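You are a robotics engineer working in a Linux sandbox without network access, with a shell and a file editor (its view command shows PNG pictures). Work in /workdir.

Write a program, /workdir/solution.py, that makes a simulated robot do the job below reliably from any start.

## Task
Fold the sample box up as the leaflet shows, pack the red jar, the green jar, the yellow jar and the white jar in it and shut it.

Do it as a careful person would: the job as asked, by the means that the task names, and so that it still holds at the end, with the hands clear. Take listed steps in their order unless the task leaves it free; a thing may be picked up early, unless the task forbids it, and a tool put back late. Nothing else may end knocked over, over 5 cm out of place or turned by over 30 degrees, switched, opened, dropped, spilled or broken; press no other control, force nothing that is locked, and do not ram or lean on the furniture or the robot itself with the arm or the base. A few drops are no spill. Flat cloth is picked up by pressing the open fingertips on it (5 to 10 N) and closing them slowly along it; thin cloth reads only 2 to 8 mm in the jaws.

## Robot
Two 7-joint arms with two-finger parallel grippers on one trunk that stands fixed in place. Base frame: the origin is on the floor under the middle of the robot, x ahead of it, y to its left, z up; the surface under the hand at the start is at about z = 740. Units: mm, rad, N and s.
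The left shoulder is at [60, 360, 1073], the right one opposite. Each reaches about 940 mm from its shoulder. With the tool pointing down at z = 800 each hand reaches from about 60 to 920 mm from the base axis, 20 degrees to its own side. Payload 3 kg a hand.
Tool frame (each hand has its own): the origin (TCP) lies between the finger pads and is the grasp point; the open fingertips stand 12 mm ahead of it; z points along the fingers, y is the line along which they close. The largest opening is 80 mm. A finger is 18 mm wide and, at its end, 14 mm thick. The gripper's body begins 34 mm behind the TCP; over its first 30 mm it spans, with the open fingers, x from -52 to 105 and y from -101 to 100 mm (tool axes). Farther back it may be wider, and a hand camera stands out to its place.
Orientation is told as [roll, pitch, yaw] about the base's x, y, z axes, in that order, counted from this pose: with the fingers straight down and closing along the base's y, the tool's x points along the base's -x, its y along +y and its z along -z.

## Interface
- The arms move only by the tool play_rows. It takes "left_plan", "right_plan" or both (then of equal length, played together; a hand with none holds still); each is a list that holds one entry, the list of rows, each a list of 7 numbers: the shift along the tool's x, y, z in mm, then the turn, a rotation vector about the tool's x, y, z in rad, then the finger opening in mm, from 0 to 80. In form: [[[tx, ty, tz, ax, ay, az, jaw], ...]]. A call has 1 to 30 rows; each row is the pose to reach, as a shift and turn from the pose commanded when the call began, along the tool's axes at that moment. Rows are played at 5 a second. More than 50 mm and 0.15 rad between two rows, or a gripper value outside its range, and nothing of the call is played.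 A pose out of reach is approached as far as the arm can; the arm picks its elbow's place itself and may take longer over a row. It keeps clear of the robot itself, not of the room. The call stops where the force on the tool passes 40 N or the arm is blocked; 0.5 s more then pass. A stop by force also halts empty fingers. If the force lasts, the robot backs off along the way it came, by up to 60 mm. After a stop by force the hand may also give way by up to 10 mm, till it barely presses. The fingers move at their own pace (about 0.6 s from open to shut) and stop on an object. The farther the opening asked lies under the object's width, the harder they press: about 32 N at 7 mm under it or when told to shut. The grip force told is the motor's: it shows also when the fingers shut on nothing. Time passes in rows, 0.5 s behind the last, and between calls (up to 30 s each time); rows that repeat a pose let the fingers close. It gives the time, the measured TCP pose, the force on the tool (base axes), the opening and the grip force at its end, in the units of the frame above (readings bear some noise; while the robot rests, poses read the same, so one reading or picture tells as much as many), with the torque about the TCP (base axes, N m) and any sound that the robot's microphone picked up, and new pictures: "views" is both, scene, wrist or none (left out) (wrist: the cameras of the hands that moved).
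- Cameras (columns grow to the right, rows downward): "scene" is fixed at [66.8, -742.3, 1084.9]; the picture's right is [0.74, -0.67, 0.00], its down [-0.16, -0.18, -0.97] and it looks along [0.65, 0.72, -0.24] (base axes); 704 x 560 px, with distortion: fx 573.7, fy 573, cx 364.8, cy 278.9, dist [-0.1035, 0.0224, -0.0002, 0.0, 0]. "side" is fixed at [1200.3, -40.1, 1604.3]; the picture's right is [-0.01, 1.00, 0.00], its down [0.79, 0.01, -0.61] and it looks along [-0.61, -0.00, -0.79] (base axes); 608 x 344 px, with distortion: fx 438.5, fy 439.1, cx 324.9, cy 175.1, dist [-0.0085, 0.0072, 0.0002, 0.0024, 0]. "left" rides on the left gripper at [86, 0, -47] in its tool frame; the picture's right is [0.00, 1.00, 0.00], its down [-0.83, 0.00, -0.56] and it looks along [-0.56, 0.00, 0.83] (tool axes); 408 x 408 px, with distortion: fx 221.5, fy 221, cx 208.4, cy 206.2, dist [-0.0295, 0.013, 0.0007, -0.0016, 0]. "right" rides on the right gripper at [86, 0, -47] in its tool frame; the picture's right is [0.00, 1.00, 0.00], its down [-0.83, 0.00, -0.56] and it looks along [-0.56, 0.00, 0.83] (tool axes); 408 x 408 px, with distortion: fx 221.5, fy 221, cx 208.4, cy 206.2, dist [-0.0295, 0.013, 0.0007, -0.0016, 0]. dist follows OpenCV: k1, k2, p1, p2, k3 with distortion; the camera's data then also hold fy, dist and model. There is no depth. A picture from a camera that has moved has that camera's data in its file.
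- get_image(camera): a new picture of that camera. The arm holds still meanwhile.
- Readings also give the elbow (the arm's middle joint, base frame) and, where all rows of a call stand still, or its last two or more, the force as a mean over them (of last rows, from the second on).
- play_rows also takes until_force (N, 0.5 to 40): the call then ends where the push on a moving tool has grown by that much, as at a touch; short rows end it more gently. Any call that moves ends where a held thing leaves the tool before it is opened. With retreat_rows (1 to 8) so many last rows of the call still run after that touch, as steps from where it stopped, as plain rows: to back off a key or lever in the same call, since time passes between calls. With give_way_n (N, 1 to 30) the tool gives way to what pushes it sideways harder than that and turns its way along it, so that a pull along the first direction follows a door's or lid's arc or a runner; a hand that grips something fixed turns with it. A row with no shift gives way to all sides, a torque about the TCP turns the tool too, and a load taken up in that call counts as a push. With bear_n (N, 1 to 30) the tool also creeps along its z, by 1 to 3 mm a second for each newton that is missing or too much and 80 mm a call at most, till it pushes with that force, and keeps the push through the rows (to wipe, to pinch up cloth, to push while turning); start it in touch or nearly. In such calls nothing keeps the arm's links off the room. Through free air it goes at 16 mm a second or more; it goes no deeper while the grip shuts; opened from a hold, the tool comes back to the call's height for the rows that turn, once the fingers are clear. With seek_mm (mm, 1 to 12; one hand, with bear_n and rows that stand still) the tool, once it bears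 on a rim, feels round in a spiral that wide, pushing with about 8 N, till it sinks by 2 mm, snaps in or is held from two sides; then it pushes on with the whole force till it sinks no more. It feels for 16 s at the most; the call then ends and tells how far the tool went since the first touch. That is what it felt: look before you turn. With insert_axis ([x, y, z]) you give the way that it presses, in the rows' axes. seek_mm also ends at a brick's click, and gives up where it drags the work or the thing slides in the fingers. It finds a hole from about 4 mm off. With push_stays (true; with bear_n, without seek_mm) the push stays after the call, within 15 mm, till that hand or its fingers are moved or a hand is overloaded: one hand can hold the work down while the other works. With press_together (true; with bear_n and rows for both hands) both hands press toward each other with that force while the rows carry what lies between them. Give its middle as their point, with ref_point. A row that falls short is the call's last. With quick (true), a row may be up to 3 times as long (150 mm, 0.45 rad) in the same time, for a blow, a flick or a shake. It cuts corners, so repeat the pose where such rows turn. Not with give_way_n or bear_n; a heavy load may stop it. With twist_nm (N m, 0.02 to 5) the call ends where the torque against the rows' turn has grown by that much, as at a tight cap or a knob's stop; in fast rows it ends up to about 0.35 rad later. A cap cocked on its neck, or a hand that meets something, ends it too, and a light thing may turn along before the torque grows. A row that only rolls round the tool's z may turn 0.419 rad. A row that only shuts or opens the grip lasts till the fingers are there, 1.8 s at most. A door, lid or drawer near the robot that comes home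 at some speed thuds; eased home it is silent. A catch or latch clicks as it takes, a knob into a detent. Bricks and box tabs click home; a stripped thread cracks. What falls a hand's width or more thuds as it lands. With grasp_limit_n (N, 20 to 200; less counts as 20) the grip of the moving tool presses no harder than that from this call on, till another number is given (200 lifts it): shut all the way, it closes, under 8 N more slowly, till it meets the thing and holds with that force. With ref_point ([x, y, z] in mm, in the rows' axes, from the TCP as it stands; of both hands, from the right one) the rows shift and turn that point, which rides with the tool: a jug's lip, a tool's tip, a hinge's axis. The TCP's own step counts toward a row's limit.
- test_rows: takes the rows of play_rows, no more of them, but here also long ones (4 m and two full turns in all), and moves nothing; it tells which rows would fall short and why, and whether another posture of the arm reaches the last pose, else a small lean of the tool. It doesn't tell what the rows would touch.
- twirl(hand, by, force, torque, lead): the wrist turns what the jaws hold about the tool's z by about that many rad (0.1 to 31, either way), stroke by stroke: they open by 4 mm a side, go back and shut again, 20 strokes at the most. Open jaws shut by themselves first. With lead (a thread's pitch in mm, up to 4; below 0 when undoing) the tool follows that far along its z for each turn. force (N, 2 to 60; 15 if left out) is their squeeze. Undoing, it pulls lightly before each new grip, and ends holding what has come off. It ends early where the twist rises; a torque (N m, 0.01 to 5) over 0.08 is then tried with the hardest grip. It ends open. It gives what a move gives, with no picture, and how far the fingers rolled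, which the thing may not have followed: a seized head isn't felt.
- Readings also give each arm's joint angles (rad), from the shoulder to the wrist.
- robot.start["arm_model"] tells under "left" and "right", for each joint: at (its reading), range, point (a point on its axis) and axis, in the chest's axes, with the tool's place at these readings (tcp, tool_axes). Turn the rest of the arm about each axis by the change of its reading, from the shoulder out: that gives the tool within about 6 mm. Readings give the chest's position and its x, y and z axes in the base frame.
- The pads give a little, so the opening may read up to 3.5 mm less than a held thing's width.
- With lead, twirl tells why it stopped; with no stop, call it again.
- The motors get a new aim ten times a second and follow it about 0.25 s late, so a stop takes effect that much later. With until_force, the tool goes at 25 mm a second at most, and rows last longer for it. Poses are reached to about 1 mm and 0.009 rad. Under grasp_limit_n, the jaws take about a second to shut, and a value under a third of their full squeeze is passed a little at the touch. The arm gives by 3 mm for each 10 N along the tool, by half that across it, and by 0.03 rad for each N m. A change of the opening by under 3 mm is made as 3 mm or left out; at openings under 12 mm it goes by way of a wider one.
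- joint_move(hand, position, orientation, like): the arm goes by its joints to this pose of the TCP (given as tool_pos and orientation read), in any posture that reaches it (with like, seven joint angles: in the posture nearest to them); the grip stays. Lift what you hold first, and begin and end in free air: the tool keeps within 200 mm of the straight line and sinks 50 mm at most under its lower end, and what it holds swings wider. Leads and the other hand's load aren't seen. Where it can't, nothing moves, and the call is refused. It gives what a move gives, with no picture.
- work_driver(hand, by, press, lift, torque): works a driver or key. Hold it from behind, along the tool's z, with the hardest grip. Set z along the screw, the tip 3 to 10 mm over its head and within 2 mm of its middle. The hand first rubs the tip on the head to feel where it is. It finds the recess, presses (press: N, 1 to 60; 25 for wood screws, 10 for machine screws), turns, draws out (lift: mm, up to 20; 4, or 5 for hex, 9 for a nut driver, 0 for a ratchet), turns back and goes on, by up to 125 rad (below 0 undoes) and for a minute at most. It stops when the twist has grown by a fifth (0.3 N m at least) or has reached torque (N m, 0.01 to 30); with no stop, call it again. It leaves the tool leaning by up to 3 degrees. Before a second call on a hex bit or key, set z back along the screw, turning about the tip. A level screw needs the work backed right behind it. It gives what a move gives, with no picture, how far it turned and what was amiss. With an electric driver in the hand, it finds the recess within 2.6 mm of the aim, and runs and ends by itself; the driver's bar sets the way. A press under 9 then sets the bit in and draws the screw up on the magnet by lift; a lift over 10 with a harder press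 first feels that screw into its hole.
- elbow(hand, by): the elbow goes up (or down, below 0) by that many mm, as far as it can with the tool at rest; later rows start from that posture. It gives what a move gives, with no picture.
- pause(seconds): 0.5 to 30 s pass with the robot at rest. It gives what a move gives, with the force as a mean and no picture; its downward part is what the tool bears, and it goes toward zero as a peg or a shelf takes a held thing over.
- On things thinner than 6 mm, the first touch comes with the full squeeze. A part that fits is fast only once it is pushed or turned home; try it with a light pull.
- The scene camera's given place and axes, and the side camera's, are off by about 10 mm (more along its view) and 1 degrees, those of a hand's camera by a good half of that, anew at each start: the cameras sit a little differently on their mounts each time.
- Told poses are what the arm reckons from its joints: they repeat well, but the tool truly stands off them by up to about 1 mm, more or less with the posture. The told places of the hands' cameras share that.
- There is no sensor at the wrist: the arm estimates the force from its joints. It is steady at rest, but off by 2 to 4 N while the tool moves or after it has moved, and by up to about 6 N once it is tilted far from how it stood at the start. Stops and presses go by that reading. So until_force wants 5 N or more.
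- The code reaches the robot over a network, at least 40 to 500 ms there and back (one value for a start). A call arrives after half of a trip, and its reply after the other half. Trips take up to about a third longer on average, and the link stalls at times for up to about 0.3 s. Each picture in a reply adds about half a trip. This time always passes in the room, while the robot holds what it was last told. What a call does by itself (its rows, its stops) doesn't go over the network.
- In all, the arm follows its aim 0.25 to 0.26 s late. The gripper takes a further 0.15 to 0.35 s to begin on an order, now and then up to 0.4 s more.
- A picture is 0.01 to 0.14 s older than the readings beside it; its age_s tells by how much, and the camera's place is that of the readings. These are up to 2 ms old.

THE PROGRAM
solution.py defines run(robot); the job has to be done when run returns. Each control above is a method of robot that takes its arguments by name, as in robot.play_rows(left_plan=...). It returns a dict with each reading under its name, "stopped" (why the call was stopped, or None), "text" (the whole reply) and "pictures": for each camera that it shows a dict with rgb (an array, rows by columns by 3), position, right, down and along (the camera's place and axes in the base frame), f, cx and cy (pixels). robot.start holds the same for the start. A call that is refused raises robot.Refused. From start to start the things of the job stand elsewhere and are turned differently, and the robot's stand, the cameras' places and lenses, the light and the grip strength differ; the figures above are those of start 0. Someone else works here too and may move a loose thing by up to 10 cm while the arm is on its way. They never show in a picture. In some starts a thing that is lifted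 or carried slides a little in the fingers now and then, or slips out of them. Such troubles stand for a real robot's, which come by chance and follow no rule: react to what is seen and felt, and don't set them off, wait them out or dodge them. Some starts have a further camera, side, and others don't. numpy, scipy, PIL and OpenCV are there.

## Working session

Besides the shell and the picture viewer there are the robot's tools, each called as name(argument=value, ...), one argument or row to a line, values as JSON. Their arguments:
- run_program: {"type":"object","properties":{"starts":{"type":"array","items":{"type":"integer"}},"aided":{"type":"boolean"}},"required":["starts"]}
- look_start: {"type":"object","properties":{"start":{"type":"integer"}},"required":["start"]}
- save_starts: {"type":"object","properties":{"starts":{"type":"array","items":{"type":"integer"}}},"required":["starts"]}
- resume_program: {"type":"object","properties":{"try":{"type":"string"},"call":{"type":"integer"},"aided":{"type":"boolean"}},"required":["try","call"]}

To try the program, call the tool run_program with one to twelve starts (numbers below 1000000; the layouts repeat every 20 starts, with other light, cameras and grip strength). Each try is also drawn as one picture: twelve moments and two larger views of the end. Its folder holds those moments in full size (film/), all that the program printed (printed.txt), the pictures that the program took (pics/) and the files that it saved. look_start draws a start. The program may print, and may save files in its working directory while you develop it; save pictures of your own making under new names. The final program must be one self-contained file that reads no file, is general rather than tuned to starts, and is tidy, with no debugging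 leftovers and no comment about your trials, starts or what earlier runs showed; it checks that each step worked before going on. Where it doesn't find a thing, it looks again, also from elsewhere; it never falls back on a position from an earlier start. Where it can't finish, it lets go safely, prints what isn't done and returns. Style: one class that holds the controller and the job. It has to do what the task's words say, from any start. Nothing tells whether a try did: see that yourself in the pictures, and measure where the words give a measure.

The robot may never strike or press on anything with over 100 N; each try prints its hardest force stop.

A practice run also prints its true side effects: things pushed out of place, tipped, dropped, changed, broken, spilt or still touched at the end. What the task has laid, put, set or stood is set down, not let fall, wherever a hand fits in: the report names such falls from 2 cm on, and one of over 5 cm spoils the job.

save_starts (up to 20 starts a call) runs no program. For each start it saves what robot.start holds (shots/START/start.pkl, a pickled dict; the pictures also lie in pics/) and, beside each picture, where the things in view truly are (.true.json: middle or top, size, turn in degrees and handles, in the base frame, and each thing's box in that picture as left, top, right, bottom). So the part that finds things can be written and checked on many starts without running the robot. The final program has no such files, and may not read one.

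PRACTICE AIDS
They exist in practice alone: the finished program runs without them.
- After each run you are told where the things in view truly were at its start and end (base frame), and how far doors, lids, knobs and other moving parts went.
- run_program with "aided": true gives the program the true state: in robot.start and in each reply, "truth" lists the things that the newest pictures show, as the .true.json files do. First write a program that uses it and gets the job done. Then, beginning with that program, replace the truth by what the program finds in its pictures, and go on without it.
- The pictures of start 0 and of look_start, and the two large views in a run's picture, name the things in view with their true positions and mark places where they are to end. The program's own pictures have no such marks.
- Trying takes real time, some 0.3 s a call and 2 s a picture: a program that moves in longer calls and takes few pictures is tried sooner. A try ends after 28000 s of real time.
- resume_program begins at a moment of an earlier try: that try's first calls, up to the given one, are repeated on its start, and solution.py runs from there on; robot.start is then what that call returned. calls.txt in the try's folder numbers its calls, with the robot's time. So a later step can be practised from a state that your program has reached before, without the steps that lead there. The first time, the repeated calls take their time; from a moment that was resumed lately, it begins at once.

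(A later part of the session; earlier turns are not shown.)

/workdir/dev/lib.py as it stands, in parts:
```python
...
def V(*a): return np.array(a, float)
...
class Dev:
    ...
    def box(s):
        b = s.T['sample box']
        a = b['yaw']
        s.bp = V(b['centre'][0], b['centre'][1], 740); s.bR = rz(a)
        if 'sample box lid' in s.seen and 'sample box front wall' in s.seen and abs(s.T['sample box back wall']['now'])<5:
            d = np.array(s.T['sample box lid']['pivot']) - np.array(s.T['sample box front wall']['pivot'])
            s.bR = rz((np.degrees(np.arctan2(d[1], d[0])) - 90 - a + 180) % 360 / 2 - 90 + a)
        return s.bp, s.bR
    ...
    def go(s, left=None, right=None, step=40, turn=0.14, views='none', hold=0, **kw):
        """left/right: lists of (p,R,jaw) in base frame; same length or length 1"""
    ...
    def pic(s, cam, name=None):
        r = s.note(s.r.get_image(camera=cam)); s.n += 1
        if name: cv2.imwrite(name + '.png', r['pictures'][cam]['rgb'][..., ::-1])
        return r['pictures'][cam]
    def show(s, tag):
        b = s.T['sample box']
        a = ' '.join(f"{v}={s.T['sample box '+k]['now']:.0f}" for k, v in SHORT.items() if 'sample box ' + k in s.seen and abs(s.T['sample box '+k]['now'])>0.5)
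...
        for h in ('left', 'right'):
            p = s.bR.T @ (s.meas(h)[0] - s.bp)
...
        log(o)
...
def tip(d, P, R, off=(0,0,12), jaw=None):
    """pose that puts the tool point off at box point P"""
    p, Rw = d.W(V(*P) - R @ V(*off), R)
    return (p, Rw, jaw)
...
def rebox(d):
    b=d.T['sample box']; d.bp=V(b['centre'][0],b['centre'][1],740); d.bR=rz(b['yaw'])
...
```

resume_program(
  try="015_start2",
  call=31,
  aided=true,
)

```text
start 2: the program ran to its end; ended at 213 s after 67 calls; force stops 3, the hardest at 51 N; side effects: sample box lid is still touched; picture: runs/016_start2/film.png
truly, at the start (base frame, mm): sample box middle [470.0, -57.0, 741.0], turned 180.0 degrees; red jar middle [502.0, 350.0, 755.0], turned -162.0 degrees; sample box inside top [470.0, -58.0, 743.0], turned 180.0 degrees; green jar middle [417.0, 248.0, 755.0], turned 177.0 degrees; yellow jar middle [497.0, 210.0, 755.0], turned -104.0 degrees; white jar middle [342.0, 332.0, 755.0], turned 156.0 degrees; box leaflet middle [766.0, -203.0, 873.0], turned -100.0 degrees; sample box left side middle [583.0, -57.0, 741.0], turned to -0.0 degrees (shut 90.0, open 0.0); sample box left front ear middle [584.0, 45.0, 741.0], turned to -0.0 degrees (shut 90.0, open 0.0); sample box left back ear middle [582.0, -160.0, 741.0], turned to 0.0 degrees (shut 90.0, open 0.0); sample box front wall middle [471.0, 47.0, 741.0], turned to -0.0 degrees (shut 90.0, open 0.0); sample box back wall middle [469.0, -160.0, 741.0], turned to -0.0 degrees (shut 90.0, open 0.0); sample box wall top middle [471.0, 76.0, 741.0], turned to -0.0 degrees (shut 90.0, open 0.0); sample box inner wall middle [471.0, 106.0, 741.0], turned to -0.0 degrees (shut 90.0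, open 0.0); sample box left lid wing middle [571.0, -262.0, 741.0], turned to 0.0 degrees (shut 90.0, open 0.0); sample box lid middle [469.0, -258.0, 741.0], turned to 0.0 degrees (shut 90.0, open 0.0)
truly, at the end (base frame, mm): sample box middle [481.0, -92.0, 742.0], turned 180.0 degrees; red jar middle [502.0, 350.0, 755.0], turned -162.0 degrees; sample box inside top [481.0, -94.0, 743.0], turned 180.0 degrees; green jar middle [417.0, 248.0, 755.0], turned 177.0 degrees; yellow jar middle [497.0, 210.0, 755.0], turned -104.0 degrees; white jar middle [342.0, 332.0, 755.0], turned 156.0 degrees; sample box lid middle [480.0, -293.0, 741.0], turned to 0.0 degrees (shut 90.0, open 0.0); sample box back wall middle [481.0, -195.0, 741.0], turned to 0.1 degrees (shut 90.0, open 0.0); sample box right front ear middle [399.0, 10.0, 769.0], turned to 16.6 degrees (shut 90.0, open 0.0); sample box right lid wing middle [378.0, -296.0, 742.0], turned to 0.4 degrees (shut 90.0, open 0.0); sample box right back ear middle [390.0, -194.0, 768.0], turned to -0.8 degrees (shut 90.0, open 0.0); sample box lid flap middle [480.0, -387.0, 742.0], turned to 0.2 degrees (shut 90.0, open 0.0); sample box left lid wing middle [583.0, -297.0, 742.0], turned to 0.7 degrees (shut 90.0, open 0.0); sample box left back ear middle [548.0, -165.0, 776.0], turned to 91.7 degrees (shut 90.0, open 0.0); sample box wall top middle [482.0, 41.0, 742.0], turned to 0.2 degrees (shut 90.0, open 0.0); sample box inner wall middle [482.0, 71.0, 742.0], turned to 0.9 degrees (shut 90.0, open 0.0)
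truly, parts that move: sample box left side turns from 90 (shut) to 0 (open) degrees: -0 at the start, -0 to 133.2 on the way, 71.5 at the end; sample box left front ear turns from 90 (shut) to 0 (open) degrees: -0 at the start, -1.5 to 154 on the way, 90.6 at the end; sample box left back ear turns from 90 (shut) to 0 (open) degrees: 0 at the start, 0 to 157.6 on the way, 91.7 at the end; sample box front wall turns from 90 (shut) to 0 (open) degrees: -0 at the start, -11.5 to 0.3 on the way, -0.2 at the end; sample box back wall turns from 90 (shut) to 0 (open) degrees: -0 at the start, -1.2 to 3.7 on the way, 0.1 at the end; sample box wall top turns from 90 (shut) to 0 (open) degrees: -0 at the start, -0.5 to 2.5 on the way, 0.2 at the end; sample box inner wall turns from 90 (shut) to 0 (open) degrees: -0 at the start, -0 to 4.3 on the way, 0.9 at the end; sample box left lid wing turns from 90 (shut) to 0 (open) degrees: 0 at the start, 0 to 0.7 on the way, 0.7 at the end
```

```bash
cd /workdir; dev/L | grep -v "changed by"; tail -1 runs/016*/calls.txt
```

```text
/workdir/runs/016_start2
[4] over: box (1,1,1) y-179 t0 | Ls=54 Rs=13 | L (1.3,-52.6,16.7) F(1,0,26) w80 R (-129.9,56.0,52.4) F(-5,-2,5)
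[6] rest: box (1,1,1) y-179 t0 | Ls=25 Rs=13 | L (1.4,-52.5,16.7) F(1,0,25) w80 R (-154.6,55.5,73.2) F(1,-0,1)
[10] over: box (0,1,1) y-179 t0 | Ls=25 Rs=55 | L (0.9,-52.3,16.7) F(0,2,25) w80 R (128.8,56.5,50.2) F(10,1,7)
[12] rest: box (0,1,1) y-179 t0 | Ls=25 Rs=30 | L (0.7,-52.4,16.7) F(-0,1,25) w80 R (154.8,55.7,71.7) F(2,-1,2)
  SHORT left [ -2.7   2.1 -12.2] 
  SHORT left [ -2.    0.9 -11.5] 
[18] hold: box (0,0,2) y-179 t0 | Ls=25 Rs=30 | L (1.0,-160.0,16.5) F(2,-1,19) w80 R (154.1,55.4,72.3) F(1,-2,1)
[21] over: box (0,0,1) y-178 t0 | Ls=25 Rs=136 Rfe=-1 Rbe=-1 | L (0.9,-159.9,16.5) F(1,-1,20) w80 R (69.4,0.2,44.3) F(4,-2,6)
[23] rest: box (0,0,2) y-178 t0 | Ls=25 Rs=80 Rfe=-1 Rbe=-1 | L (0.9,-159.9,16.5) F(1,-2,20) w80 R (132.7,0.6,94.5) F(1,-1,-1)
[27] over: box (1,-0,1) y-179 t0 | Ls=133 Rs=80 Rfe=-1 Rbe=-1 | L (1.1,-159.6,16.5) F(3,-1,20) w80 R (-70.6,1.0,45.6) F(1,1,4)
[29] rest: box (1,-0,2) y-179 t0 | Ls=78 Rs=80 Rfe=-1 | L (1.1,-159.6,16.5) F(3,-1,20) w80 R (-133.1,1.3,95.3) F(2,-1,0)
[33] ear over: box (13,-14,2) y178 t0 | Ls=71 Rfe=-1 Lbe=158 | L (-1.1,-162.0,16.6) F(3,-6,19) w80 R (-57.5,45.6,42.3) F(3,-1,1)
[35] ear rest: box (13,-14,2) y178 t0 | Ls=70 Rfe=-1 Lbe=92 | L (-1.2,-161.4,16.6) F(3,-5,19) w80 R (-56.6,103.2,91.8) F(2,-1,-0)
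  stopped: stopped in row 4 (right hand): the force on the tool passed its limit 
  stopped: stopped in row 3 (right hand): the force on the tool passed its limit 
[38] ear over: box (10,-18,6) y178 t4 | Rs=87 Rfe=-1 Rbe=-2 fw=-12 top=2 in=4 bw=4 | L (-2.2,-160.0,18.1) F(2,-0,5) w80 R (107.8,112.3,57.0) F(4,1,16)
[40] ear rest: box (19,-54,2) y-173 t0 | Ls=66 Lfe=-2 Rfe=-1 top=1 in=1 | L (-2.1,-159.6,17.3) F(3,1,0) w80 R (56.3,101.3,87.1) F(0,-0,-0)
[45] hold: box (19,-54,2) y-173 t0 | Ls=66 Lfe=-2 top=1 in=1 Lw=1 | L (-1.8,-159.7,17.5) F(1,3,1) w80 R (-0.2,163.7,16.4) F(3,-4,20) w80
[50] ear over: box (8,6,2) y-171 t0 | Ls=72 Lfe=154 Lbe=92 top=1 Lw=1 | L (-56.8,-45.8,42.3) F(2,2,0) R (3.1,222.5,16.3) F(3,7,20) w80
[52] ear rest: box (8,6,2) y-171 t0 | Ls=72 Lfe=91 top=1 in=1 Lw=1 | L (-55.9,-102.4,91.9) F(-0,1,-0) R (3.0,222.3,16.3) F(3,6,19) w80
  stopped: stopped in row 12 (left hand): the force on the tool passed its limit 
[55] ear over: box (-25,28,2) y-179 t0 | Rs=88 Rfe=20 fw=-1 in=1 Lw=1 | L (52.7,-103.3,43.1) F(1,1,-1) w10 R (1.3,225.9,16.7) F(4,-2,4) w80
[57] ear rest: box (-38,55,2) y180 t0 | Rfe=17 Lbe=92 Rbe=-1 in=1 Lw=1 | L (57.4,-101.9,91.4) F(1,1,-0) R (1.5,226.1,16.7) F(2,-0,0) w80
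[58] end: box (-38,55,2) y180 t0 | Rfe=17 Lbe=92 Rbe=-1 in=1 Lw=1 | L (57.4,-101.9,91.4) F(1,1,-0) R (1.5,226.1,16.7) F(2,-0,0) w80
98 212.7 s get_image
```

```bash
cd /workdir; ls; ls dev runs; cat dev/lib.py; cat dev/e9.py
```

```text
dev
pics
runs
shots
solution.py
start0
dev:
L
e1.py
e2.py
e3.py
e4.py
e5.py
e6.py
e7.py
e8.py
e9.py
lib.py
mont.py
vis.py

runs:
002_start2
003_start2
004_start2
005_start2
006_start2
007_start2
008_start2
009_start2
010_start2
011_start2
012_start2
013_start2
014_start2
015_start2
016_start2
import numpy as np, cv2, time
from scipy.spatial.transform import Rotation as Rot
np.set_printoptions(precision=1, suppress=True, linewidth=200)
R0 = np.diag([-1., 1., -1.])
def rx(d): return Rot.from_euler('x', d, degrees=True).as_matrix()
def ry(d): return Rot.from_euler('y', d, degrees=True).as_matrix()
def rz(d): return Rot.from_euler('z', d, degrees=True).as_matrix()
def log(*a):
    open('log.txt','a').write(' '.join(map(str,a))+'\n')
def fm(v,n=1): return '('+','.join(f'{x+0:.{n}f}' for x in v)+')'
def V(*a): return np.array(a, float)
SHORT = {'left side':'Ls','right side':'Rs','left front ear':'Lfe','right front ear':'Rfe','left back ear':'Lbe','right back ear':'Rbe','front wall':'fw','wall top':'top','inner wall':'in','back wall':'bw','lid':'lid','left lid wing':'Lw','right lid wing':'Rw','lid flap':'flap'}
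class Dev:
    def __init__(s, robot):
        s.r = robot; s.last = robot.start; s.cmd = {}; s.jaw = {}; s.T = {}; s.n = 0
        s.note(robot.start)
        for h in ('left', 'right'):
            s.cmd[h] = s.meas(h); s.jaw[h] = float(np.clip(s.last[h + '_gripper_width'], 0, 80))
    def note(s, r):
        s.last = {**s.last, **r}
        s.seen = set()
        for t in r.get('truth', []) or []:
            s.T[t['name']] = t; s.seen.add(t['name'])
        return r
    def meas(s, h):
        return np.array(s.last[h + '_tool_pos'], float), Rot.from_euler('xyz', s.last[h + '_orientation']).as_matrix() @ R0
    def box(s):
        b = s.T['sample box']
        a = b['yaw']
        s.bp = V(b['centre'][0], b['centre'][1], 740); s.bR = rz(a)
        if 'sample box lid' in s.seen and 'sample box front wall' in s.seen and abs(s.T['sample box back wall']['now'])<5:
            d = np.array(s.T['sample box lid']['pivot']) - np.array(s.T['sample box front wall']['pivot'])
            s.bR = rz((np.degrees(np.arctan2(d[1], d[0])) - 90 - a + 180) % 360 / 2 - 90 + a)
        return s.bp, s.bR
    def W(s, p, R=None):
        return s.bp + s.bR @ np.array(p, float) if R is None else (s.bp + s.bR @ np.array(p, float), s.bR @ R)
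    def rows(s, h, way):
        p0, Rr = s.cmd[h]
        return [[*map(float, Rr.T @ (p - p0)), *map(float, Rot.from_matrix(Rr.T @ R).as_rotvec()), float(j)] for p, R, j in way]
    def go(s, left=None, right=None, step=40, turn=0.14, views='none', hold=0, **kw):
        """left/right: lists of (p,R,jaw) in base frame; same length or length 1"""
        ws = {h: (w if isinstance(w, list) else [w]) for h, w in (('left', left), ('right', right)) if w is not None}
        n = max(len(w) for w in ws.values())
        out = {h: [] for h in ws}; cur = {h: (*s.cmd[h], s.jaw[h]) for h in ws}
        for i in range(n):
            k = 1; tg = {}
            for h, w in ws.items():
                p, R, j = w[min(i, len(w) - 1)]
                tg[h] = (np.array(p, float), R, cur[h][2] if j is None else j)
                k = max(k, int(np.ceil(np.linalg.norm(tg[h][0] - cur[h][0]) / step)), int(np.ceil(Rot.from_matrix(cur[h][1].T @ R).magnitude() / turn)))
            for h in ws:
                rv = Rot.from_matrix(cur[h][1].T @ tg[h][1]).as_rotvec()
                for m in range(1, k + 1):
                    f = m / k
                    out[h].append((cur[h][0] + f * (tg[h][0] - cur[h][0]), cur[h][1] @ Rot.from_rotvec(rv * f).as_matrix(), cur[h][2] + f * (tg[h][2] - cur[h][2])))
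                cur[h] = tg[h]
        for h in ws: out[h] += [out[h][-1]] * hold
        N = len(next(iter(out.values())))
        for a in range(0, N, 30):
            prev = dict(s.cmd)
            args = {h + '_plan': [s.rows(h, out[h][a:a + 30])] for h in ws}
            r = s.note(s.r.play_rows(views=views if a + 30 >= N else 'none', **args, **kw)); s.n += 1
            for h in ws:
                p, R, j = out[h][a:a + 30][-1]
                s.cmd[h] = (p, R); s.jaw[h] = j
                if r['stopped'] and "row's line" in r['stopped']:
                    pts = [prev[h]] + [w[:2] for w in out[h][a:a + 30]]; m = s.meas(h)[0]; best = None
                    for (pa, Ra), (pb, Rb) in zip(pts, pts[1:]):
                        f = np.clip((m - pa) @ (pb - pa) / max((pb - pa) @ (pb - pa), 1e-9), 0, 1); q = pa + f * (pb - pa)
                        if best is None or np.linalg.norm(q - m) < np.linalg.norm(best[0] - m): best = (q, Ra @ Rot.from_rotvec(f * Rot.from_matrix(Ra.T @ Rb).as_rotvec()).as_matrix())
                    s.cmd[h] = best
                elif r['stopped'] or kw.get('bear_n') or kw.get('give_way_n'): s.cmd[h] = s.meas(h)
                elif np.linalg.norm(s.meas(h)[0] - p) > 8: log('  SHORT', h, s.meas(h)[0] - p, r['text'][:300].split('t:')[0])
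            if r['stopped']:
                log('  stopped:', r['stopped'][:70]); break
        return r
    def pic(s, cam, name=None):
        r = s.note(s.r.get_image(camera=cam)); s.n += 1
        if name: cv2.imwrite(name + '.png', r['pictures'][cam]['rgb'][..., ::-1])
        return r['pictures'][cam]
    def show(s, tag):
        b = s.T['sample box']
        a = ' '.join(f"{v}={s.T['sample box '+k]['now']:.0f}" for k, v in SHORT.items() if 'sample box ' + k in s.seen and abs(s.T['sample box '+k]['now'])>0.5)
        o = f"[{s.n}] {tag}: box {fm(s.bR.T @ (np.array(b['centre']) - s.bp),0)} y{b['yaw']:.0f} t{b['tilt']} | {a} |"
        for h in ('left', 'right'):
            p = s.bR.T @ (s.meas(h)[0] - s.bp)
            if p[2] < 160: o += f" {h[0].upper()} {fm(p)} F{fm(s.bR.T @ np.array(s.last[h + '_wrist_force']),0)}" + (f" w{s.last[h+'_gripper_width']:.0f}" if s.last[h+'_gripper_width']>1 else '')
        log(o)
D = np.diag([1., -1., -1.])
def tip(d, P, R, off=(0,0,12), jaw=None):
    """pose that puts the tool point off at box point P"""
    p, Rw = d.W(V(*P) - R @ V(*off), R)
    return (p, Rw, jaw)
def low(R, jaw=0):
    """lowest fingertip corner in tool axes"""
    c = [V(a*9, b*(jaw/2+14), 12) for a in (-1,1) for b in (-1,1)]
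    z = np.array([(R@k)[2] for k in c]); return np.mean([k for k,zz in zip(c,z) if zz < z.min()+0.3], 0)
def hold(d, h, P, R, N=18, jaw=0, z=3):
    o = low(R, jaw)
    d.go(**{h: tip(d,(P[0],P[1],z+5),R,o,jaw)}, step=20)
    d.go(**{h: tip(d,(P[0],P[1],z-6),R,o)}, until_force=5, step=1.2)
    p,Rw = d.cmd[h]
    d.go(**{h: (p-V(0,0,1.5),Rw,jaw)}, step=0.5)
    d.go(**{h: (*d.cmd[h],jaw)}, hold=4, bear_n=N, push_stays=True, insert_axis=list(Rw.T@V(0,0,-1))); d.show('hold')
Z=V(0,0,1)
def ang(d,n): return d.T['sample box '+n]['now']
def rebox(d):
    b=d.T['sample box']; d.bp=V(b['centre'][0],b['centre'][1],740); d.bR=rz(b['yaw'])
def boxpt(d,h,o):
    p,R=d.cmd[h]; return d.bR.T@(p+R@V(*o)-d.bp)
def wait(d,s): d.note(d.r.pause(seconds=s))
def face(R,u):
    """bottom edge of the closed fingers that leads toward -u"""
    t=-(R.T@u)
    return V(9*np.sign(t[0]),0,12) if abs(t[0])>abs(t[1]) else V(0,14*np.sign(t[1]),12)
def lift_edge(d,h,E,u,L,R,top=38,pre=4.5,dwell=3):
    E=V(*E); u=V(*u); o=face(R,u); g=lambda P,**k: d.go(**{h:tip(d,P,R,o,0)},**k)
    g(E+u*8+Z*30); g(E+u*8+Z*4,step=10)
    g(E+u*8-Z*2,step=1,until_force=5); z=boxpt(d,h,o)[2]+0.7
    g(E+u*8+Z*z,step=1)
    g(E-u*8+Z*z,step=1.2,until_force=6); P=boxpt(d,h,o); d.show(f'edge {fm(P)}')
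    H=P-u*L
    w=[tip(d,P-u*pre,R,o)]
    d.go(**{h:w},step=2)
    w=[tip(d,H+(L-pre-0.06*a)*(u*np.cos(np.radians(a))+Z*np.sin(np.radians(a))),R,o) for a in np.arange(2,top+.1,3)]
    d.go(**{h:w},step=8,hold=int(dwell*5)); d.show('lifted')
    P=boxpt(d,h,o); g(P+u*22+Z*4,step=8); d.show('off')
def overfold(d,h,H,u,L,R,a0,a1,r=43,dwell=6,w_=Z):
    H=V(*H); u=V(*u); o=face(R,u); g=lambda P,**k: d.go(**{h:tip(d,P,R,o,0)},**k)
    g(H+u*(L+8)+Z*25); g(H+u*(L+8)+Z*1,step=6)
    w=[]
    for a in np.arange(a0,a1+.1,(a1-a0)/np.ceil((a1-a0)/6)):
        t=np.radians(a); e=u*np.cos(t)+Z*np.sin(t); n=u*np.sin(t)-Z*np.cos(t)
        if a<90:
            c=H+L*e+1.5*n; P=c-Z*min(c[2]-2.5,L-r)
        else: P=H+r*e+1.5*n
        w.append(tip(d,P,R,o))
    d.go(**{h:w},step=10); d.show('over'); wait(d,dwell)
    d.go(**{h:w[::-2][:6]},step=14); P=boxpt(d,h,o); g(P+u*10+Z*30); d.show('rest')
def raise2(d,h,H,u,L,R,a0,a1,dwell=4,r=43):
    H=V(*H); u=V(*u); o=face(R,u); g=lambda P,**k: d.go(**{h:tip(d,P,R,o,0)},**k)
    def pt(a):
        t=np.radians(a); e=u*np.cos(t)+Z*np.sin(t); n=u*np.sin(t)-Z*np.cos(t)
        if a<90:
            c=H+L*e+1.5*n; return c-Z*min(c[2]-2.5,np.interp(a,[10,30,90],[6,10,L-r]))
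        return H+r*e+1.5*n
    P=pt(a0); g(P+u*10+Z*40); g(P+u*10,step=8)
    w=[tip(d,pt(a),R,o) for a in np.linspace(a0,a1,int((a1-a0)/6)+2)]
    d.go(**{h:w},step=10); d.show('over'); wait(d,dwell)
    d.go(**{h:[tip(d,pt(a),R,o) for a in np.linspace(a1,0.45*a1,6)]},step=14); P=boxpt(d,h,o); g(P+u*6+Z*45); d.show('rest')
def ear(d,h,sx,sy,R,a1=150,z=30,r=42,dwell=6,lean=6):
    H=V(sx*(86.5+lean),sy*73.2,z); X=V(sx,0,0); Y=V(0,sy,0)
    def pt(a):
        t=np.radians(a); e=Y*np.cos(t)-X*np.sin(t); n=X*np.cos(t)+Y*np.sin(t); k=R.T@n
        return H+r*e+n*(1.5+9*abs(k[0])+15*abs(k[1]))
    g=lambda P,**k: d.go(**{h:tip(d,P,R,jaw=0)},**k)
    g(pt(-15)+Z*50); g(pt(-15),step=15)
    d.go(**{h:[tip(d,pt(a),R) for a in np.linspace(-5,a1,16)]},step=12); d.show('ear over'); wait(d,dwell)
    d.go(**{h:[tip(d,pt(a),R) for a in np.linspace(a1,75,7)]},step=14); g(pt(75)+Z*50); d.show('ear rest')
def off(d,h,dz=40):
    p,R=d.meas(h); d.cmd[h]=(p,R); d.go(**{h:(p+Z*dz,R,None)},step=15)
def run(robot):
    d = Dev(robot); d.pic('side'); d.box(); d.jaw.update(left=80,right=0)
    RL = rx(12) @ rz(-90) @ D
    RR = rz(90) @ D
    raise2(d,'right',(-86.5,55,1.5),(-1,0,0),53.5,RR,12,62)
    d.go(right=[tip(d,(-130,110,90),RR,jaw=0),tip(d,(155,110,90),RR,jaw=0)])
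    raise2(d,'right',(86.5,55,1.5),(1,0,0),53.5,RR,12,62)
    off(d,'left',30); d.go(left=tip(d,(0,-165,30),RL,low(RL,80)))
    rebox(d)
    hold(d,'left',(0,-165),RL,N=20,jaw=80)
    raise2(d,'right',(86.5,0,1.5),(1,0,0),53.5,RR,30,138,dwell=7)
    d.go(right=tip(d,(-130,0,90),RR,jaw=0))
    raise2(d,'right',(-86.5,0,1.5),(-1,0,0),53.5,RR,30,138,dwell=7)
    d.pic('side'); rebox(d)
    ear(d,'right',-1,1,D)
    ear(d,'right',1,1,D)
    RH=rx(-12)@rz(90)@D
    d.go(right=tip(d,(0,170,60),RH,low(RH,80),80))
    hold(d,'right',(0,170),RH,N=20,jaw=80)
    off(d,'left',90); rebox(d)
    d.go(left=tip(d,(0,-130,90),D,jaw=0))
    ear(d,'left',-1,-1,D)
    ear(d,'left',1,-1,D)
    d.pic('side'); d.show('end'); d.pic('scene')
```

```bash
cd /workdir; cat dev/e8.py; cat dev/vis.py; cat dev/mont.py; cat dev/L; ls runs/016_start2 runs/016_start2/pics runs/016_start2/film
```

```text
def run(robot):
    d = Dev(robot); d.box()
    RL = rx(12) @ rz(-90) @ D
    RR = rz(90) @ D
    d.go(left=tip(d,(0,-20,80),rz(-90)@D,(0,0,12),80), right=tip(d,(100,170,120),RR,jaw=0))
    hold(d,'left',(0,-20),rz(-90)@D,N=8,jaw=80)
    p,R=d.cmd['left']
    d.go(left=(p+d.bR@V(30,55,0),R,80),step=4,bear_n=8); d.show('dragged')
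    d.go(left=tip(d,(30,0,30),rz(-90)@D,(0,0,12),80),step=10)
    d.pic('side'); d.box()
    hold(d,'left',(0,-60),RL,N=25,jaw=80)
    d.go(right=tip(d,(155,55,60),RR,jaw=0))
    lift_edge(d,'right',(140,55,0),(1,0,0),53.5,RR)
    d.go(right=[tip(d,(155,110,80),RR,jaw=0),tip(d,(-155,110,80),RR,jaw=0),tip(d,(-155,55,60),RR,jaw=0)])
    lift_edge(d,'right',(-140,55,0),(-1,0,0),53.5,RR)
    d.pic('side')
import cv2,json,numpy as np
def load(f):
    c=json.load(open(f[:-4]+'.json')); c['rgb']=cv2.imread(f)[...,::-1].copy()
    for k in ('position','right','down','along','dist'): c[k]=np.array(c[k],float)
    return c
def proj(c,P):
    q=(P-c['position'])@np.stack([c['right'],c['down'],c['along']],1)
    x,y=q[...,0]/q[...,2],q[...,1]/q[...,2]; k1,k2,p1,p2,k3=c['dist']; r=x*x+y*y; g=1+k1*r+k2*r*r+k3*r**3
    return np.stack([c['f']*(x*g+2*p1*x*y+p2*(r+2*x*x))+c['cx'],c['fy']*(y*g+p1*(r+2*y*y)+2*p2*x*y)+c['cy']],-1)
def rect(c,o,u,v,ur,vr,res):
    U,Vv=np.meshgrid(np.arange(*ur,res),np.arange(*vr,res))
    uv=proj(c,np.array(o,float)+U[...,None]*np.array(u,float)+Vv[...,None]*np.array(v,float)).astype(np.float32)
    return cv2.remap(c['rgb'],uv[...,0],uv[...,1],cv2.INTER_CUBIC)
def grid(im,ur,vr,res,st=20):
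    im=im.copy()
    for u in range(int(np.ceil(ur[0]/st))*st,int(ur[1]),st):
        x=int((u-ur[0])/res); im[::3,x]=(255,0,0); cv2.putText(im,str(u),(x+1,10),0,0.33,(255,255,0),1)
    for v in range(int(np.ceil(vr[0]/st))*st,int(vr[1]),st):
        y=int((v-vr[0])/res); im[y,::3]=(255,0,0); cv2.putText(im,str(v),(1,y-1),0,0.33,(255,255,0),1)
    return im
import sys,cv2,numpy as np
# usage: mont.py cols width files...
cols=int(sys.argv[1]); w=int(sys.argv[2]); ims=[]
for f in sys.argv[3:]:
    crop=None
    if ':' in f: f,c=f.split(':'); crop=list(map(int,c.split(',')))
    a=cv2.imread(f)
    if crop: a=a[crop[1]:crop[3],crop[0]:crop[2]]
    a=cv2.resize(a,(w,int(w*a.shape[0]/a.shape[1])),interpolation=cv2.INTER_CUBIC if w>a.shape[1] else cv2.INTER_AREA)
    cv2.putText(a,f.split('/')[-1][:-4],(4,14),0,0.5,(0,0,255),1)
    ims.append(a)
h=max(a.shape[0] for a in ims)
ims=[np.pad(a,((0,h-a.shape[0]),(0,0),(0,0))) for a in ims]
while len(ims)%cols: ims.append(ims[0]*0)
cv2.imwrite('/tmp/m.png',np.vstack([np.hstack(ims[i:i+cols]) for i in range(0,len(ims),cols)]))
#!/bin/bash
d=$(ls -d /workdir/runs/* | tail -1); echo $d; cat $d/log.txt $d/*/log.txt 2>/dev/null
runs/016_start2:
calls.txt
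film
film.png
log.txt
pics
printed.txt
solution.py

runs/016_start2/film:
00_0s.png
01_20s.png
02_31s.png
03_49s.png
04_72s.png
05_86s.png
06_103s.png
07_117s.png
08_138s.png
09_172s.png
10_193s.png
11_213s.png

runs/016_start2/pics:
041_side.json
041_side.png
042_side.json
042_side.png
086_side.json
086_side.png
125_side.json
125_side.png
126_scene.json
126_scene.png
```

View /workdir/runs/016_start2/film.png

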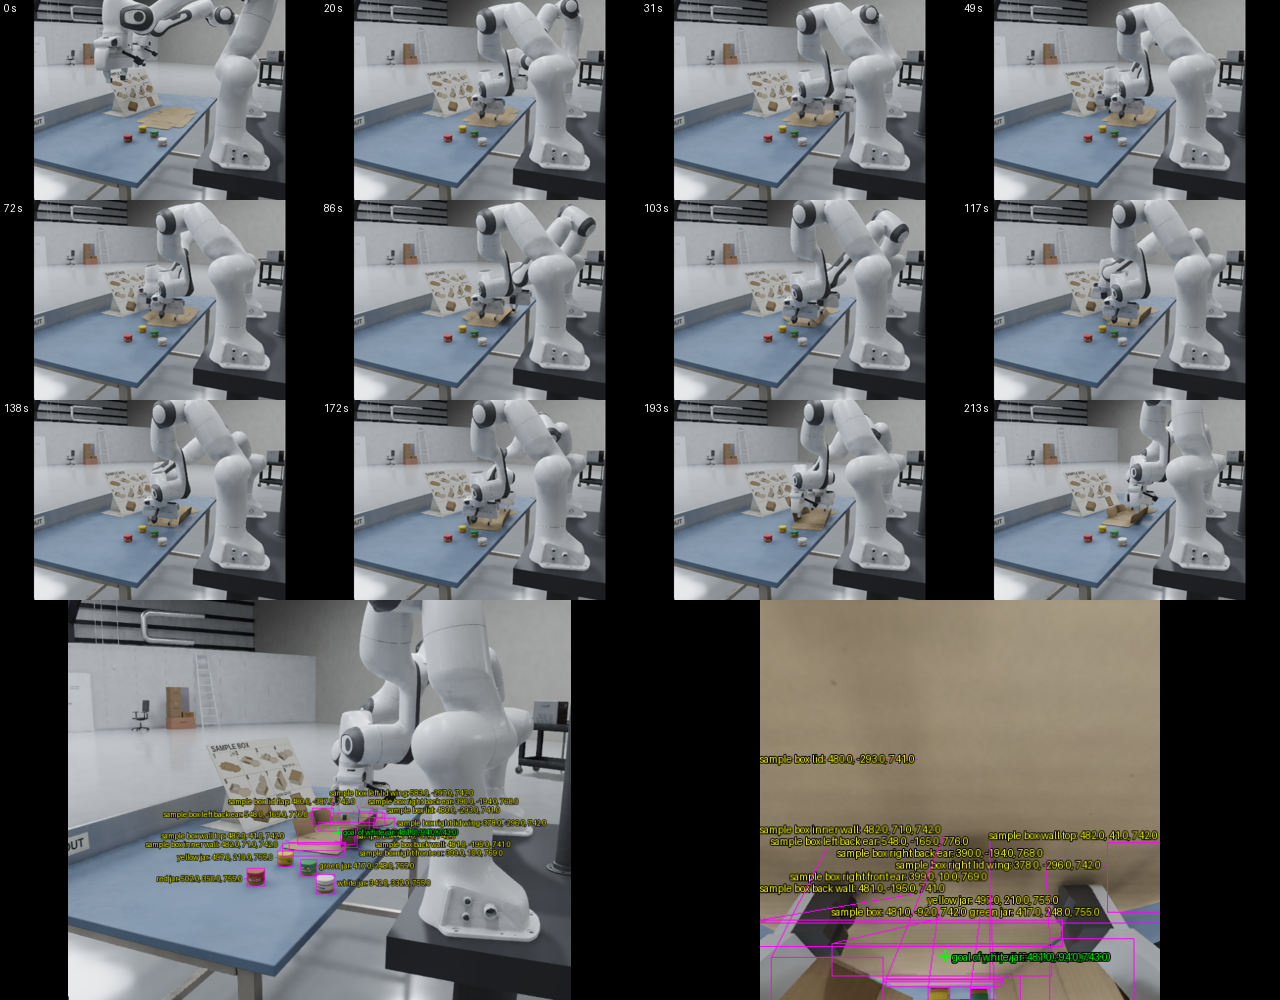

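```bash
cd /workdir; cat runs/016_start2/log.txt; cat runs/016_start2/printed.txt | head -60; cat runs/016_start2/calls.txt | head -130 | cut -c1-120 | tail -50
```

```text
[4] over: box (1,1,1) y-179 t0 | Ls=54 Rs=13 | L (1.3,-52.6,16.7) F(1,0,26) w80 R (-129.9,56.0,52.4) F(-5,-2,5)
[6] rest: box (1,1,1) y-179 t0 | Ls=25 Rs=13 | L (1.4,-52.5,16.7) F(1,0,25) w80 R (-154.6,55.5,73.2) F(1,-0,1)
[10] over: box (0,1,1) y-179 t0 | Ls=25 Rs=55 | L (0.9,-52.3,16.7) F(0,2,25) w80 R (128.8,56.5,50.2) F(10,1,7)
[12] rest: box (0,1,1) y-179 t0 | Ls=25 Rs=30 | L (0.7,-52.4,16.7) F(-0,1,25) w80 R (154.8,55.7,71.7) F(2,-1,2)
  SHORT left [ -2.7   2.1 -12.2] 
  SHORT left [ -2.    0.9 -11.5] 
  stopped: stopped in row 3 (left hand): the force on the tool changed by as much
[18] hold: box (0,0,2) y-179 t0 | Ls=25 Rs=30 | L (1.0,-160.0,16.5) F(2,-1,19) w80 R (154.1,55.4,72.3) F(1,-2,1)
[21] over: box (0,0,1) y-178 t0 | Ls=25 Rs=136 Rfe=-1 Rbe=-1 | L (0.9,-159.9,16.5) F(1,-1,20) w80 R (69.4,0.2,44.3) F(4,-2,6)
[23] rest: box (0,0,2) y-178 t0 | Ls=25 Rs=80 Rfe=-1 Rbe=-1 | L (0.9,-159.9,16.5) F(1,-2,20) w80 R (132.7,0.6,94.5) F(1,-1,-1)
[27] over: box (1,-0,1) y-179 t0 | Ls=133 Rs=80 Rfe=-1 Rbe=-1 | L (1.1,-159.6,16.5) F(3,-1,20) w80 R (-70.6,1.0,45.6) F(1,1,4)
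[29] rest: box (1,-0,2) y-179 t0 | Ls=78 Rs=80 Rfe=-1 | L (1.1,-159.6,16.5) F(3,-1,20) w80 R (-133.1,1.3,95.3) F(2,-1,0)
[33] ear over: box (13,-14,2) y178 t0 | Ls=71 Rfe=-1 Lbe=158 | L (-1.1,-162.0,16.6) F(3,-6,19) w80 R (-57.5,45.6,42.3) F(3,-1,1)
[35] ear rest: box (13,-14,2) y178 t0 | Ls=70 Rfe=-1 Lbe=92 | L (-1.2,-161.4,16.6) F(3,-5,19) w80 R (-56.6,103.2,91.8) F(2,-1,-0)
  stopped: stopped in row 4 (right hand): the force on the tool passed its limit 
  stopped: stopped in row 3 (right hand): the force on the tool passed its limit 
[38] ear over: box (10,-18,6) y178 t4 | Rs=87 Rfe=-1 Rbe=-2 fw=-12 top=2 in=4 bw=4 | L (-2.2,-160.0,18.1) F(2,-0,5) w80 R (107.8,112.3,57.0) F(4,1,16)
[40] ear rest: box (19,-54,2) y-173 t0 | Ls=66 Lfe=-2 Rfe=-1 top=1 in=1 | L (-2.1,-159.6,17.3) F(3,1,0) w80 R (56.3,101.3,87.1) F(0,-0,-0)
  stopped: stopped in row 3 (right hand): the force on the tool changed by as muc
[45] hold: box (19,-54,2) y-173 t0 | Ls=66 Lfe=-2 top=1 in=1 Lw=1 | L (-1.8,-159.7,17.5) F(1,3,1) w80 R (-0.2,163.7,16.4) F(3,-4,20) w80
[50] ear over: box (8,6,2) y-171 t0 | Ls=72 Lfe=154 Lbe=92 top=1 Lw=1 | L (-56.8,-45.8,42.3) F(2,2,0) R (3.1,222.5,16.3) F(3,7,20) w80
[52] ear rest: box (8,6,2) y-171 t0 | Ls=72 Lfe=91 top=1 in=1 Lw=1 | L (-55.9,-102.4,91.9) F(-0,1,-0) R (3.0,222.3,16.3) F(3,6,19) w80
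  stopped: stopped in row 12 (left hand): the force on the tool passed its limit 
[55] ear over: box (-25,28,2) y-179 t0 | Rs=88 Rfe=20 fw=-1 in=1 Lw=1 | L (52.7,-103.3,43.1) F(1,1,-1) w10 R (1.3,225.9,16.7) F(4,-2,4) w80
[57] ear rest: box (-38,55,2) y180 t0 | Rfe=17 Lbe=92 Rbe=-1 in=1 Lw=1 | L (57.4,-101.9,91.4) F(1,1,-0) R (1.5,226.1,16.7) F(2,-0,0) w80
[58] end: box (-38,55,2) y180 t0 | Rfe=17 Lbe=92 Rbe=-1 in=1 Lw=1 | L (57.4,-101.9,91.4) F(1,1,-0) R (1.5,226.1,16.7) F(2,-0,0) w80
49 93.6 s play_rows
50 94.8 s play_rows
51 96.4 s play_rows
52 97.3 s play_rows
53 98.9 s play_rows
54 103.5 s play_rows
55 111.0 s pause
56 113.0 s play_rows
57 114.0 s play_rows
58 116.0 s play_rows
59 117.1 s play_rows
60 118.7 s play_rows
61 123.4 s play_rows
62 131.0 s pause
63 133.0 s play_rows
64 133.9 s play_rows
65 134.0 s get_image
66 137.0 s play_rows
67 138.4 s play_rows
68 142.2 s play_rows
69 148.7 s pause
70 150.7 s play_rows
71 151.7 s play_rows
72 153.2 s play_rows
73 154.8 s play_rows
74 155.9 s play_rows
75 162.5 s pause
76 165.6 s play_rows
77 166.6 s play_rows
78 169.6 s play_rows
79 170.8 s play_rows
80 172.0 s play_rows
81 173.1 s play_rows
82 174.7 s play_rows
83 176.5 s play_rows
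84 179.5 s play_rows
85 180.7 s play_rows
86 182.2 s play_rows
87 186.7 s play_rows
88 193.3 s pause
89 195.2 s play_rows
90 196.2 s play_rows
91 197.8 s play_rows
92 199.3 s play_rows
93 202.1 s play_rows
94 208.7 s pause
95 211.5 s play_rows
96 212.5 s play_rows
97 212.6 s get_image
98 212.7 s get_image
```

View /workdir/start0/pics/000_scene.png

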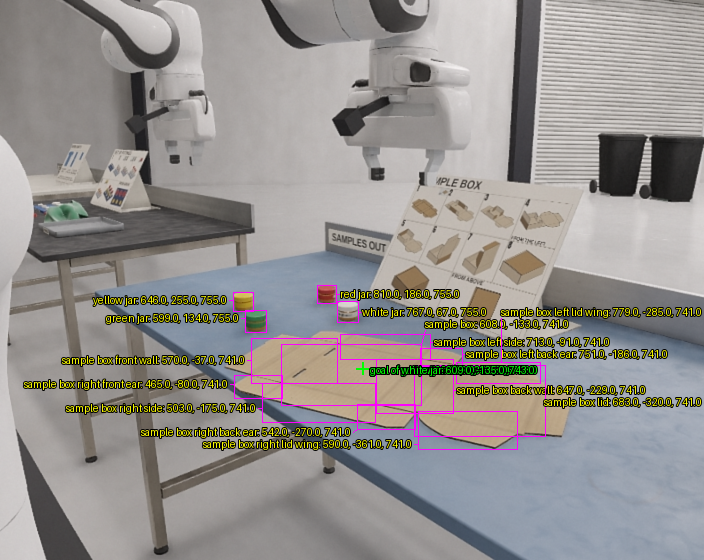

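```bash
cd /workdir; cat > dev/e10.py <<'EOF'
def run(robot):
    d = Dev(robot); d.pic('side'); d.box(); rebox(d); d.jaw.update(left=80,right=0)
    sx,sy,R,z,r,lean=-1,1,D,30,42,6
    H=V(sx*(86.5+lean),sy*73.2,z); X=V(sx,0,0); Y=V(0,sy,0)
    def pt(a):
        t=np.radians(a); e=Y*np.cos(t)-X*np.sin(t); n=X*np.cos(t)+Y*np.sin(t); k=R.T@n
        return H+r*e+n*(1.5+9*abs(k[0])+15*abs(k[1]))
    g=lambda P,**k: d.go(**{'right':tip(d,P,R,jaw=0)},**k)
    g(pt(-15)+Z*50); g(pt(-15),step=15)
    for a in range(0,151,10):
        g(pt(a),step=12); d.show(f'a{a}')
        if a in (20,40,60,90,120): d.pic('right'); d.pic('side')
EOF
cat dev/lib.py dev/e10.py > solution.py
```

```text
(no output)
```

resume_program(
  try="016_start2",
  call=65,
  aided=true,
)

```text
start 2: the program ran to its end; ended at 153 s after 29 calls; force stops 1, the hardest at 40 N; side effects: sample box left front ear is still touched; sample box left back ear is still touched; picture: runs/017_start2/film.png
truly, at the start (base frame, mm): sample box middle [470.0, -57.0, 741.0], turned 180.0 degrees; red jar middle [502.0, 350.0, 755.0], turned -162.0 degrees; sample box inside top [470.0, -58.0, 743.0], turned 180.0 degrees; green jar middle [417.0, 248.0, 755.0], turned 177.0 degrees; yellow jar middle [497.0, 210.0, 755.0], turned -104.0 degrees; white jar middle [342.0, 332.0, 755.0], turned 156.0 degrees; box leaflet middle [766.0, -203.0, 873.0], turned -100.0 degrees; sample box left side middle [583.0, -57.0, 741.0], turned to -0.0 degrees (shut 90.0, open 0.0); sample box left front ear middle [584.0, 45.0, 741.0], turned to -0.0 degrees (shut 90.0, open 0.0); sample box left back ear middle [582.0, -160.0, 741.0], turned to 0.0 degrees (shut 90.0, open 0.0);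 sample box front wall middle [471.0, 47.0, 741.0], turned to -0.0 degrees (shut 90.0, open 0.0); sample box back wall middle [469.0, -160.0, 741.0], turned to -0.0 degrees (shut 90.0, open 0.0); sample box wall top middle [471.0, 76.0, 741.0], turned to -0.0 degrees (shut 90.0, open 0.0); sample box inner wall middle [471.0, 106.0, 741.0], turned to -0.0 degrees (shut 90.0, open 0.0); sample box left lid wing middle [571.0, -262.0, 741.0], turned to 0.0 degrees (shut 90.0, open 0.0); sample box lid middle [469.0, -258.0, 741.0], turned to 0.0 degrees (shut 90.0, open 0.0)
truly, at the end (base frame, mm): sample box middle [438.0, -41.0, 741.0], turned 179.0 degrees; red jar middle [502.0, 350.0, 755.0], turned -162.0 degrees; sample box inside top [438.0, -42.0, 743.0], turned 179.0 degrees; green jar middle [417.0, 248.0, 755.0], turned 177.0 degrees; yellow jar middle [497.0, 210.0, 755.0], turned -104.0 degrees; white jar middle [342.0, 332.0, 755.0], turned 156.0 degrees; sample box front wall middle [440.0, 63.0, 742.0], turned to 0.0 degrees (shut 90.0, open 0.0); sample box left back ear middle [496.0, -128.0, 767.0], turned to 62.9 degrees (shut 90.0, open 0.0); sample box wall top middle [440.0, 93.0, 742.0], turned to -0.0 degrees (shut 90.0, open 0.0); sample box inner wall middle [441.0, 122.0, 742.0], turned to 0.2 degrees (shut 90.0, open 0.0); sample box left front ear middle [525.0, 61.0, 768.0], turned to 0.4 degrees (shut 90.0, open 0.0); sample box back wall middle [437.0, -144.0, 741.0], turned to 0.0 degrees (shut 90.0, open 0.0); sample box left side middle [524.0, -42.0, 768.0], turned to 92.2 degrees (shut 90.0, open 0.0); sample box right front ear middle [348.0, 63.0, 767.0], turned to -1.1 degrees (shut 90.0, open 0.0); sample box left lid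 wing middle [538.0, -247.0, 742.0], turned to 0.2 degrees (shut 90.0, open 0.0); sample box lid middle [435.0, -242.0, 742.0], turned to -0.0 degrees (shut 90.0, open 0.0)
truly, parts that move: sample box left side turns from 90 (shut) to 0 (open) degrees: -0 at the start, -0 to 133.2 on the way, 92.2 at the end; sample box left front ear turns from 90 (shut) to 0 (open) degrees: -0 at the start, -0.1 to 0.4 on the way, 0.4 at the end; sample box left back ear turns from 90 (shut) to 0 (open) degrees: 0 at the start, 0 to 62.9 on the way, 62.9 at the end; sample box front wall turns from 90 (shut) to 0 (open) degrees: -0 at the start, -0 to 2 on the way, 0 at the end; sample box back wall turns from 90 (shut) to 0 (open) degrees: -0 at the start, -9.4 to 0.1 on the way, 0 at the end; sample box wall top turns from 90 (shut) to 0 (open) degrees: -0 at the start, -0.3 to 0.2 on the way, -0 at the end; sample box inner wall turns from 90 (shut) to 0 (open) degrees: -0 at the start, -0 to 0.4 on the way, 0.2 at the end; sample box left lid wing turns from 90 (shut) to 0 (open) degrees: 0 at the start, 0 to 0.2 on the way, 0.2 at the end
```

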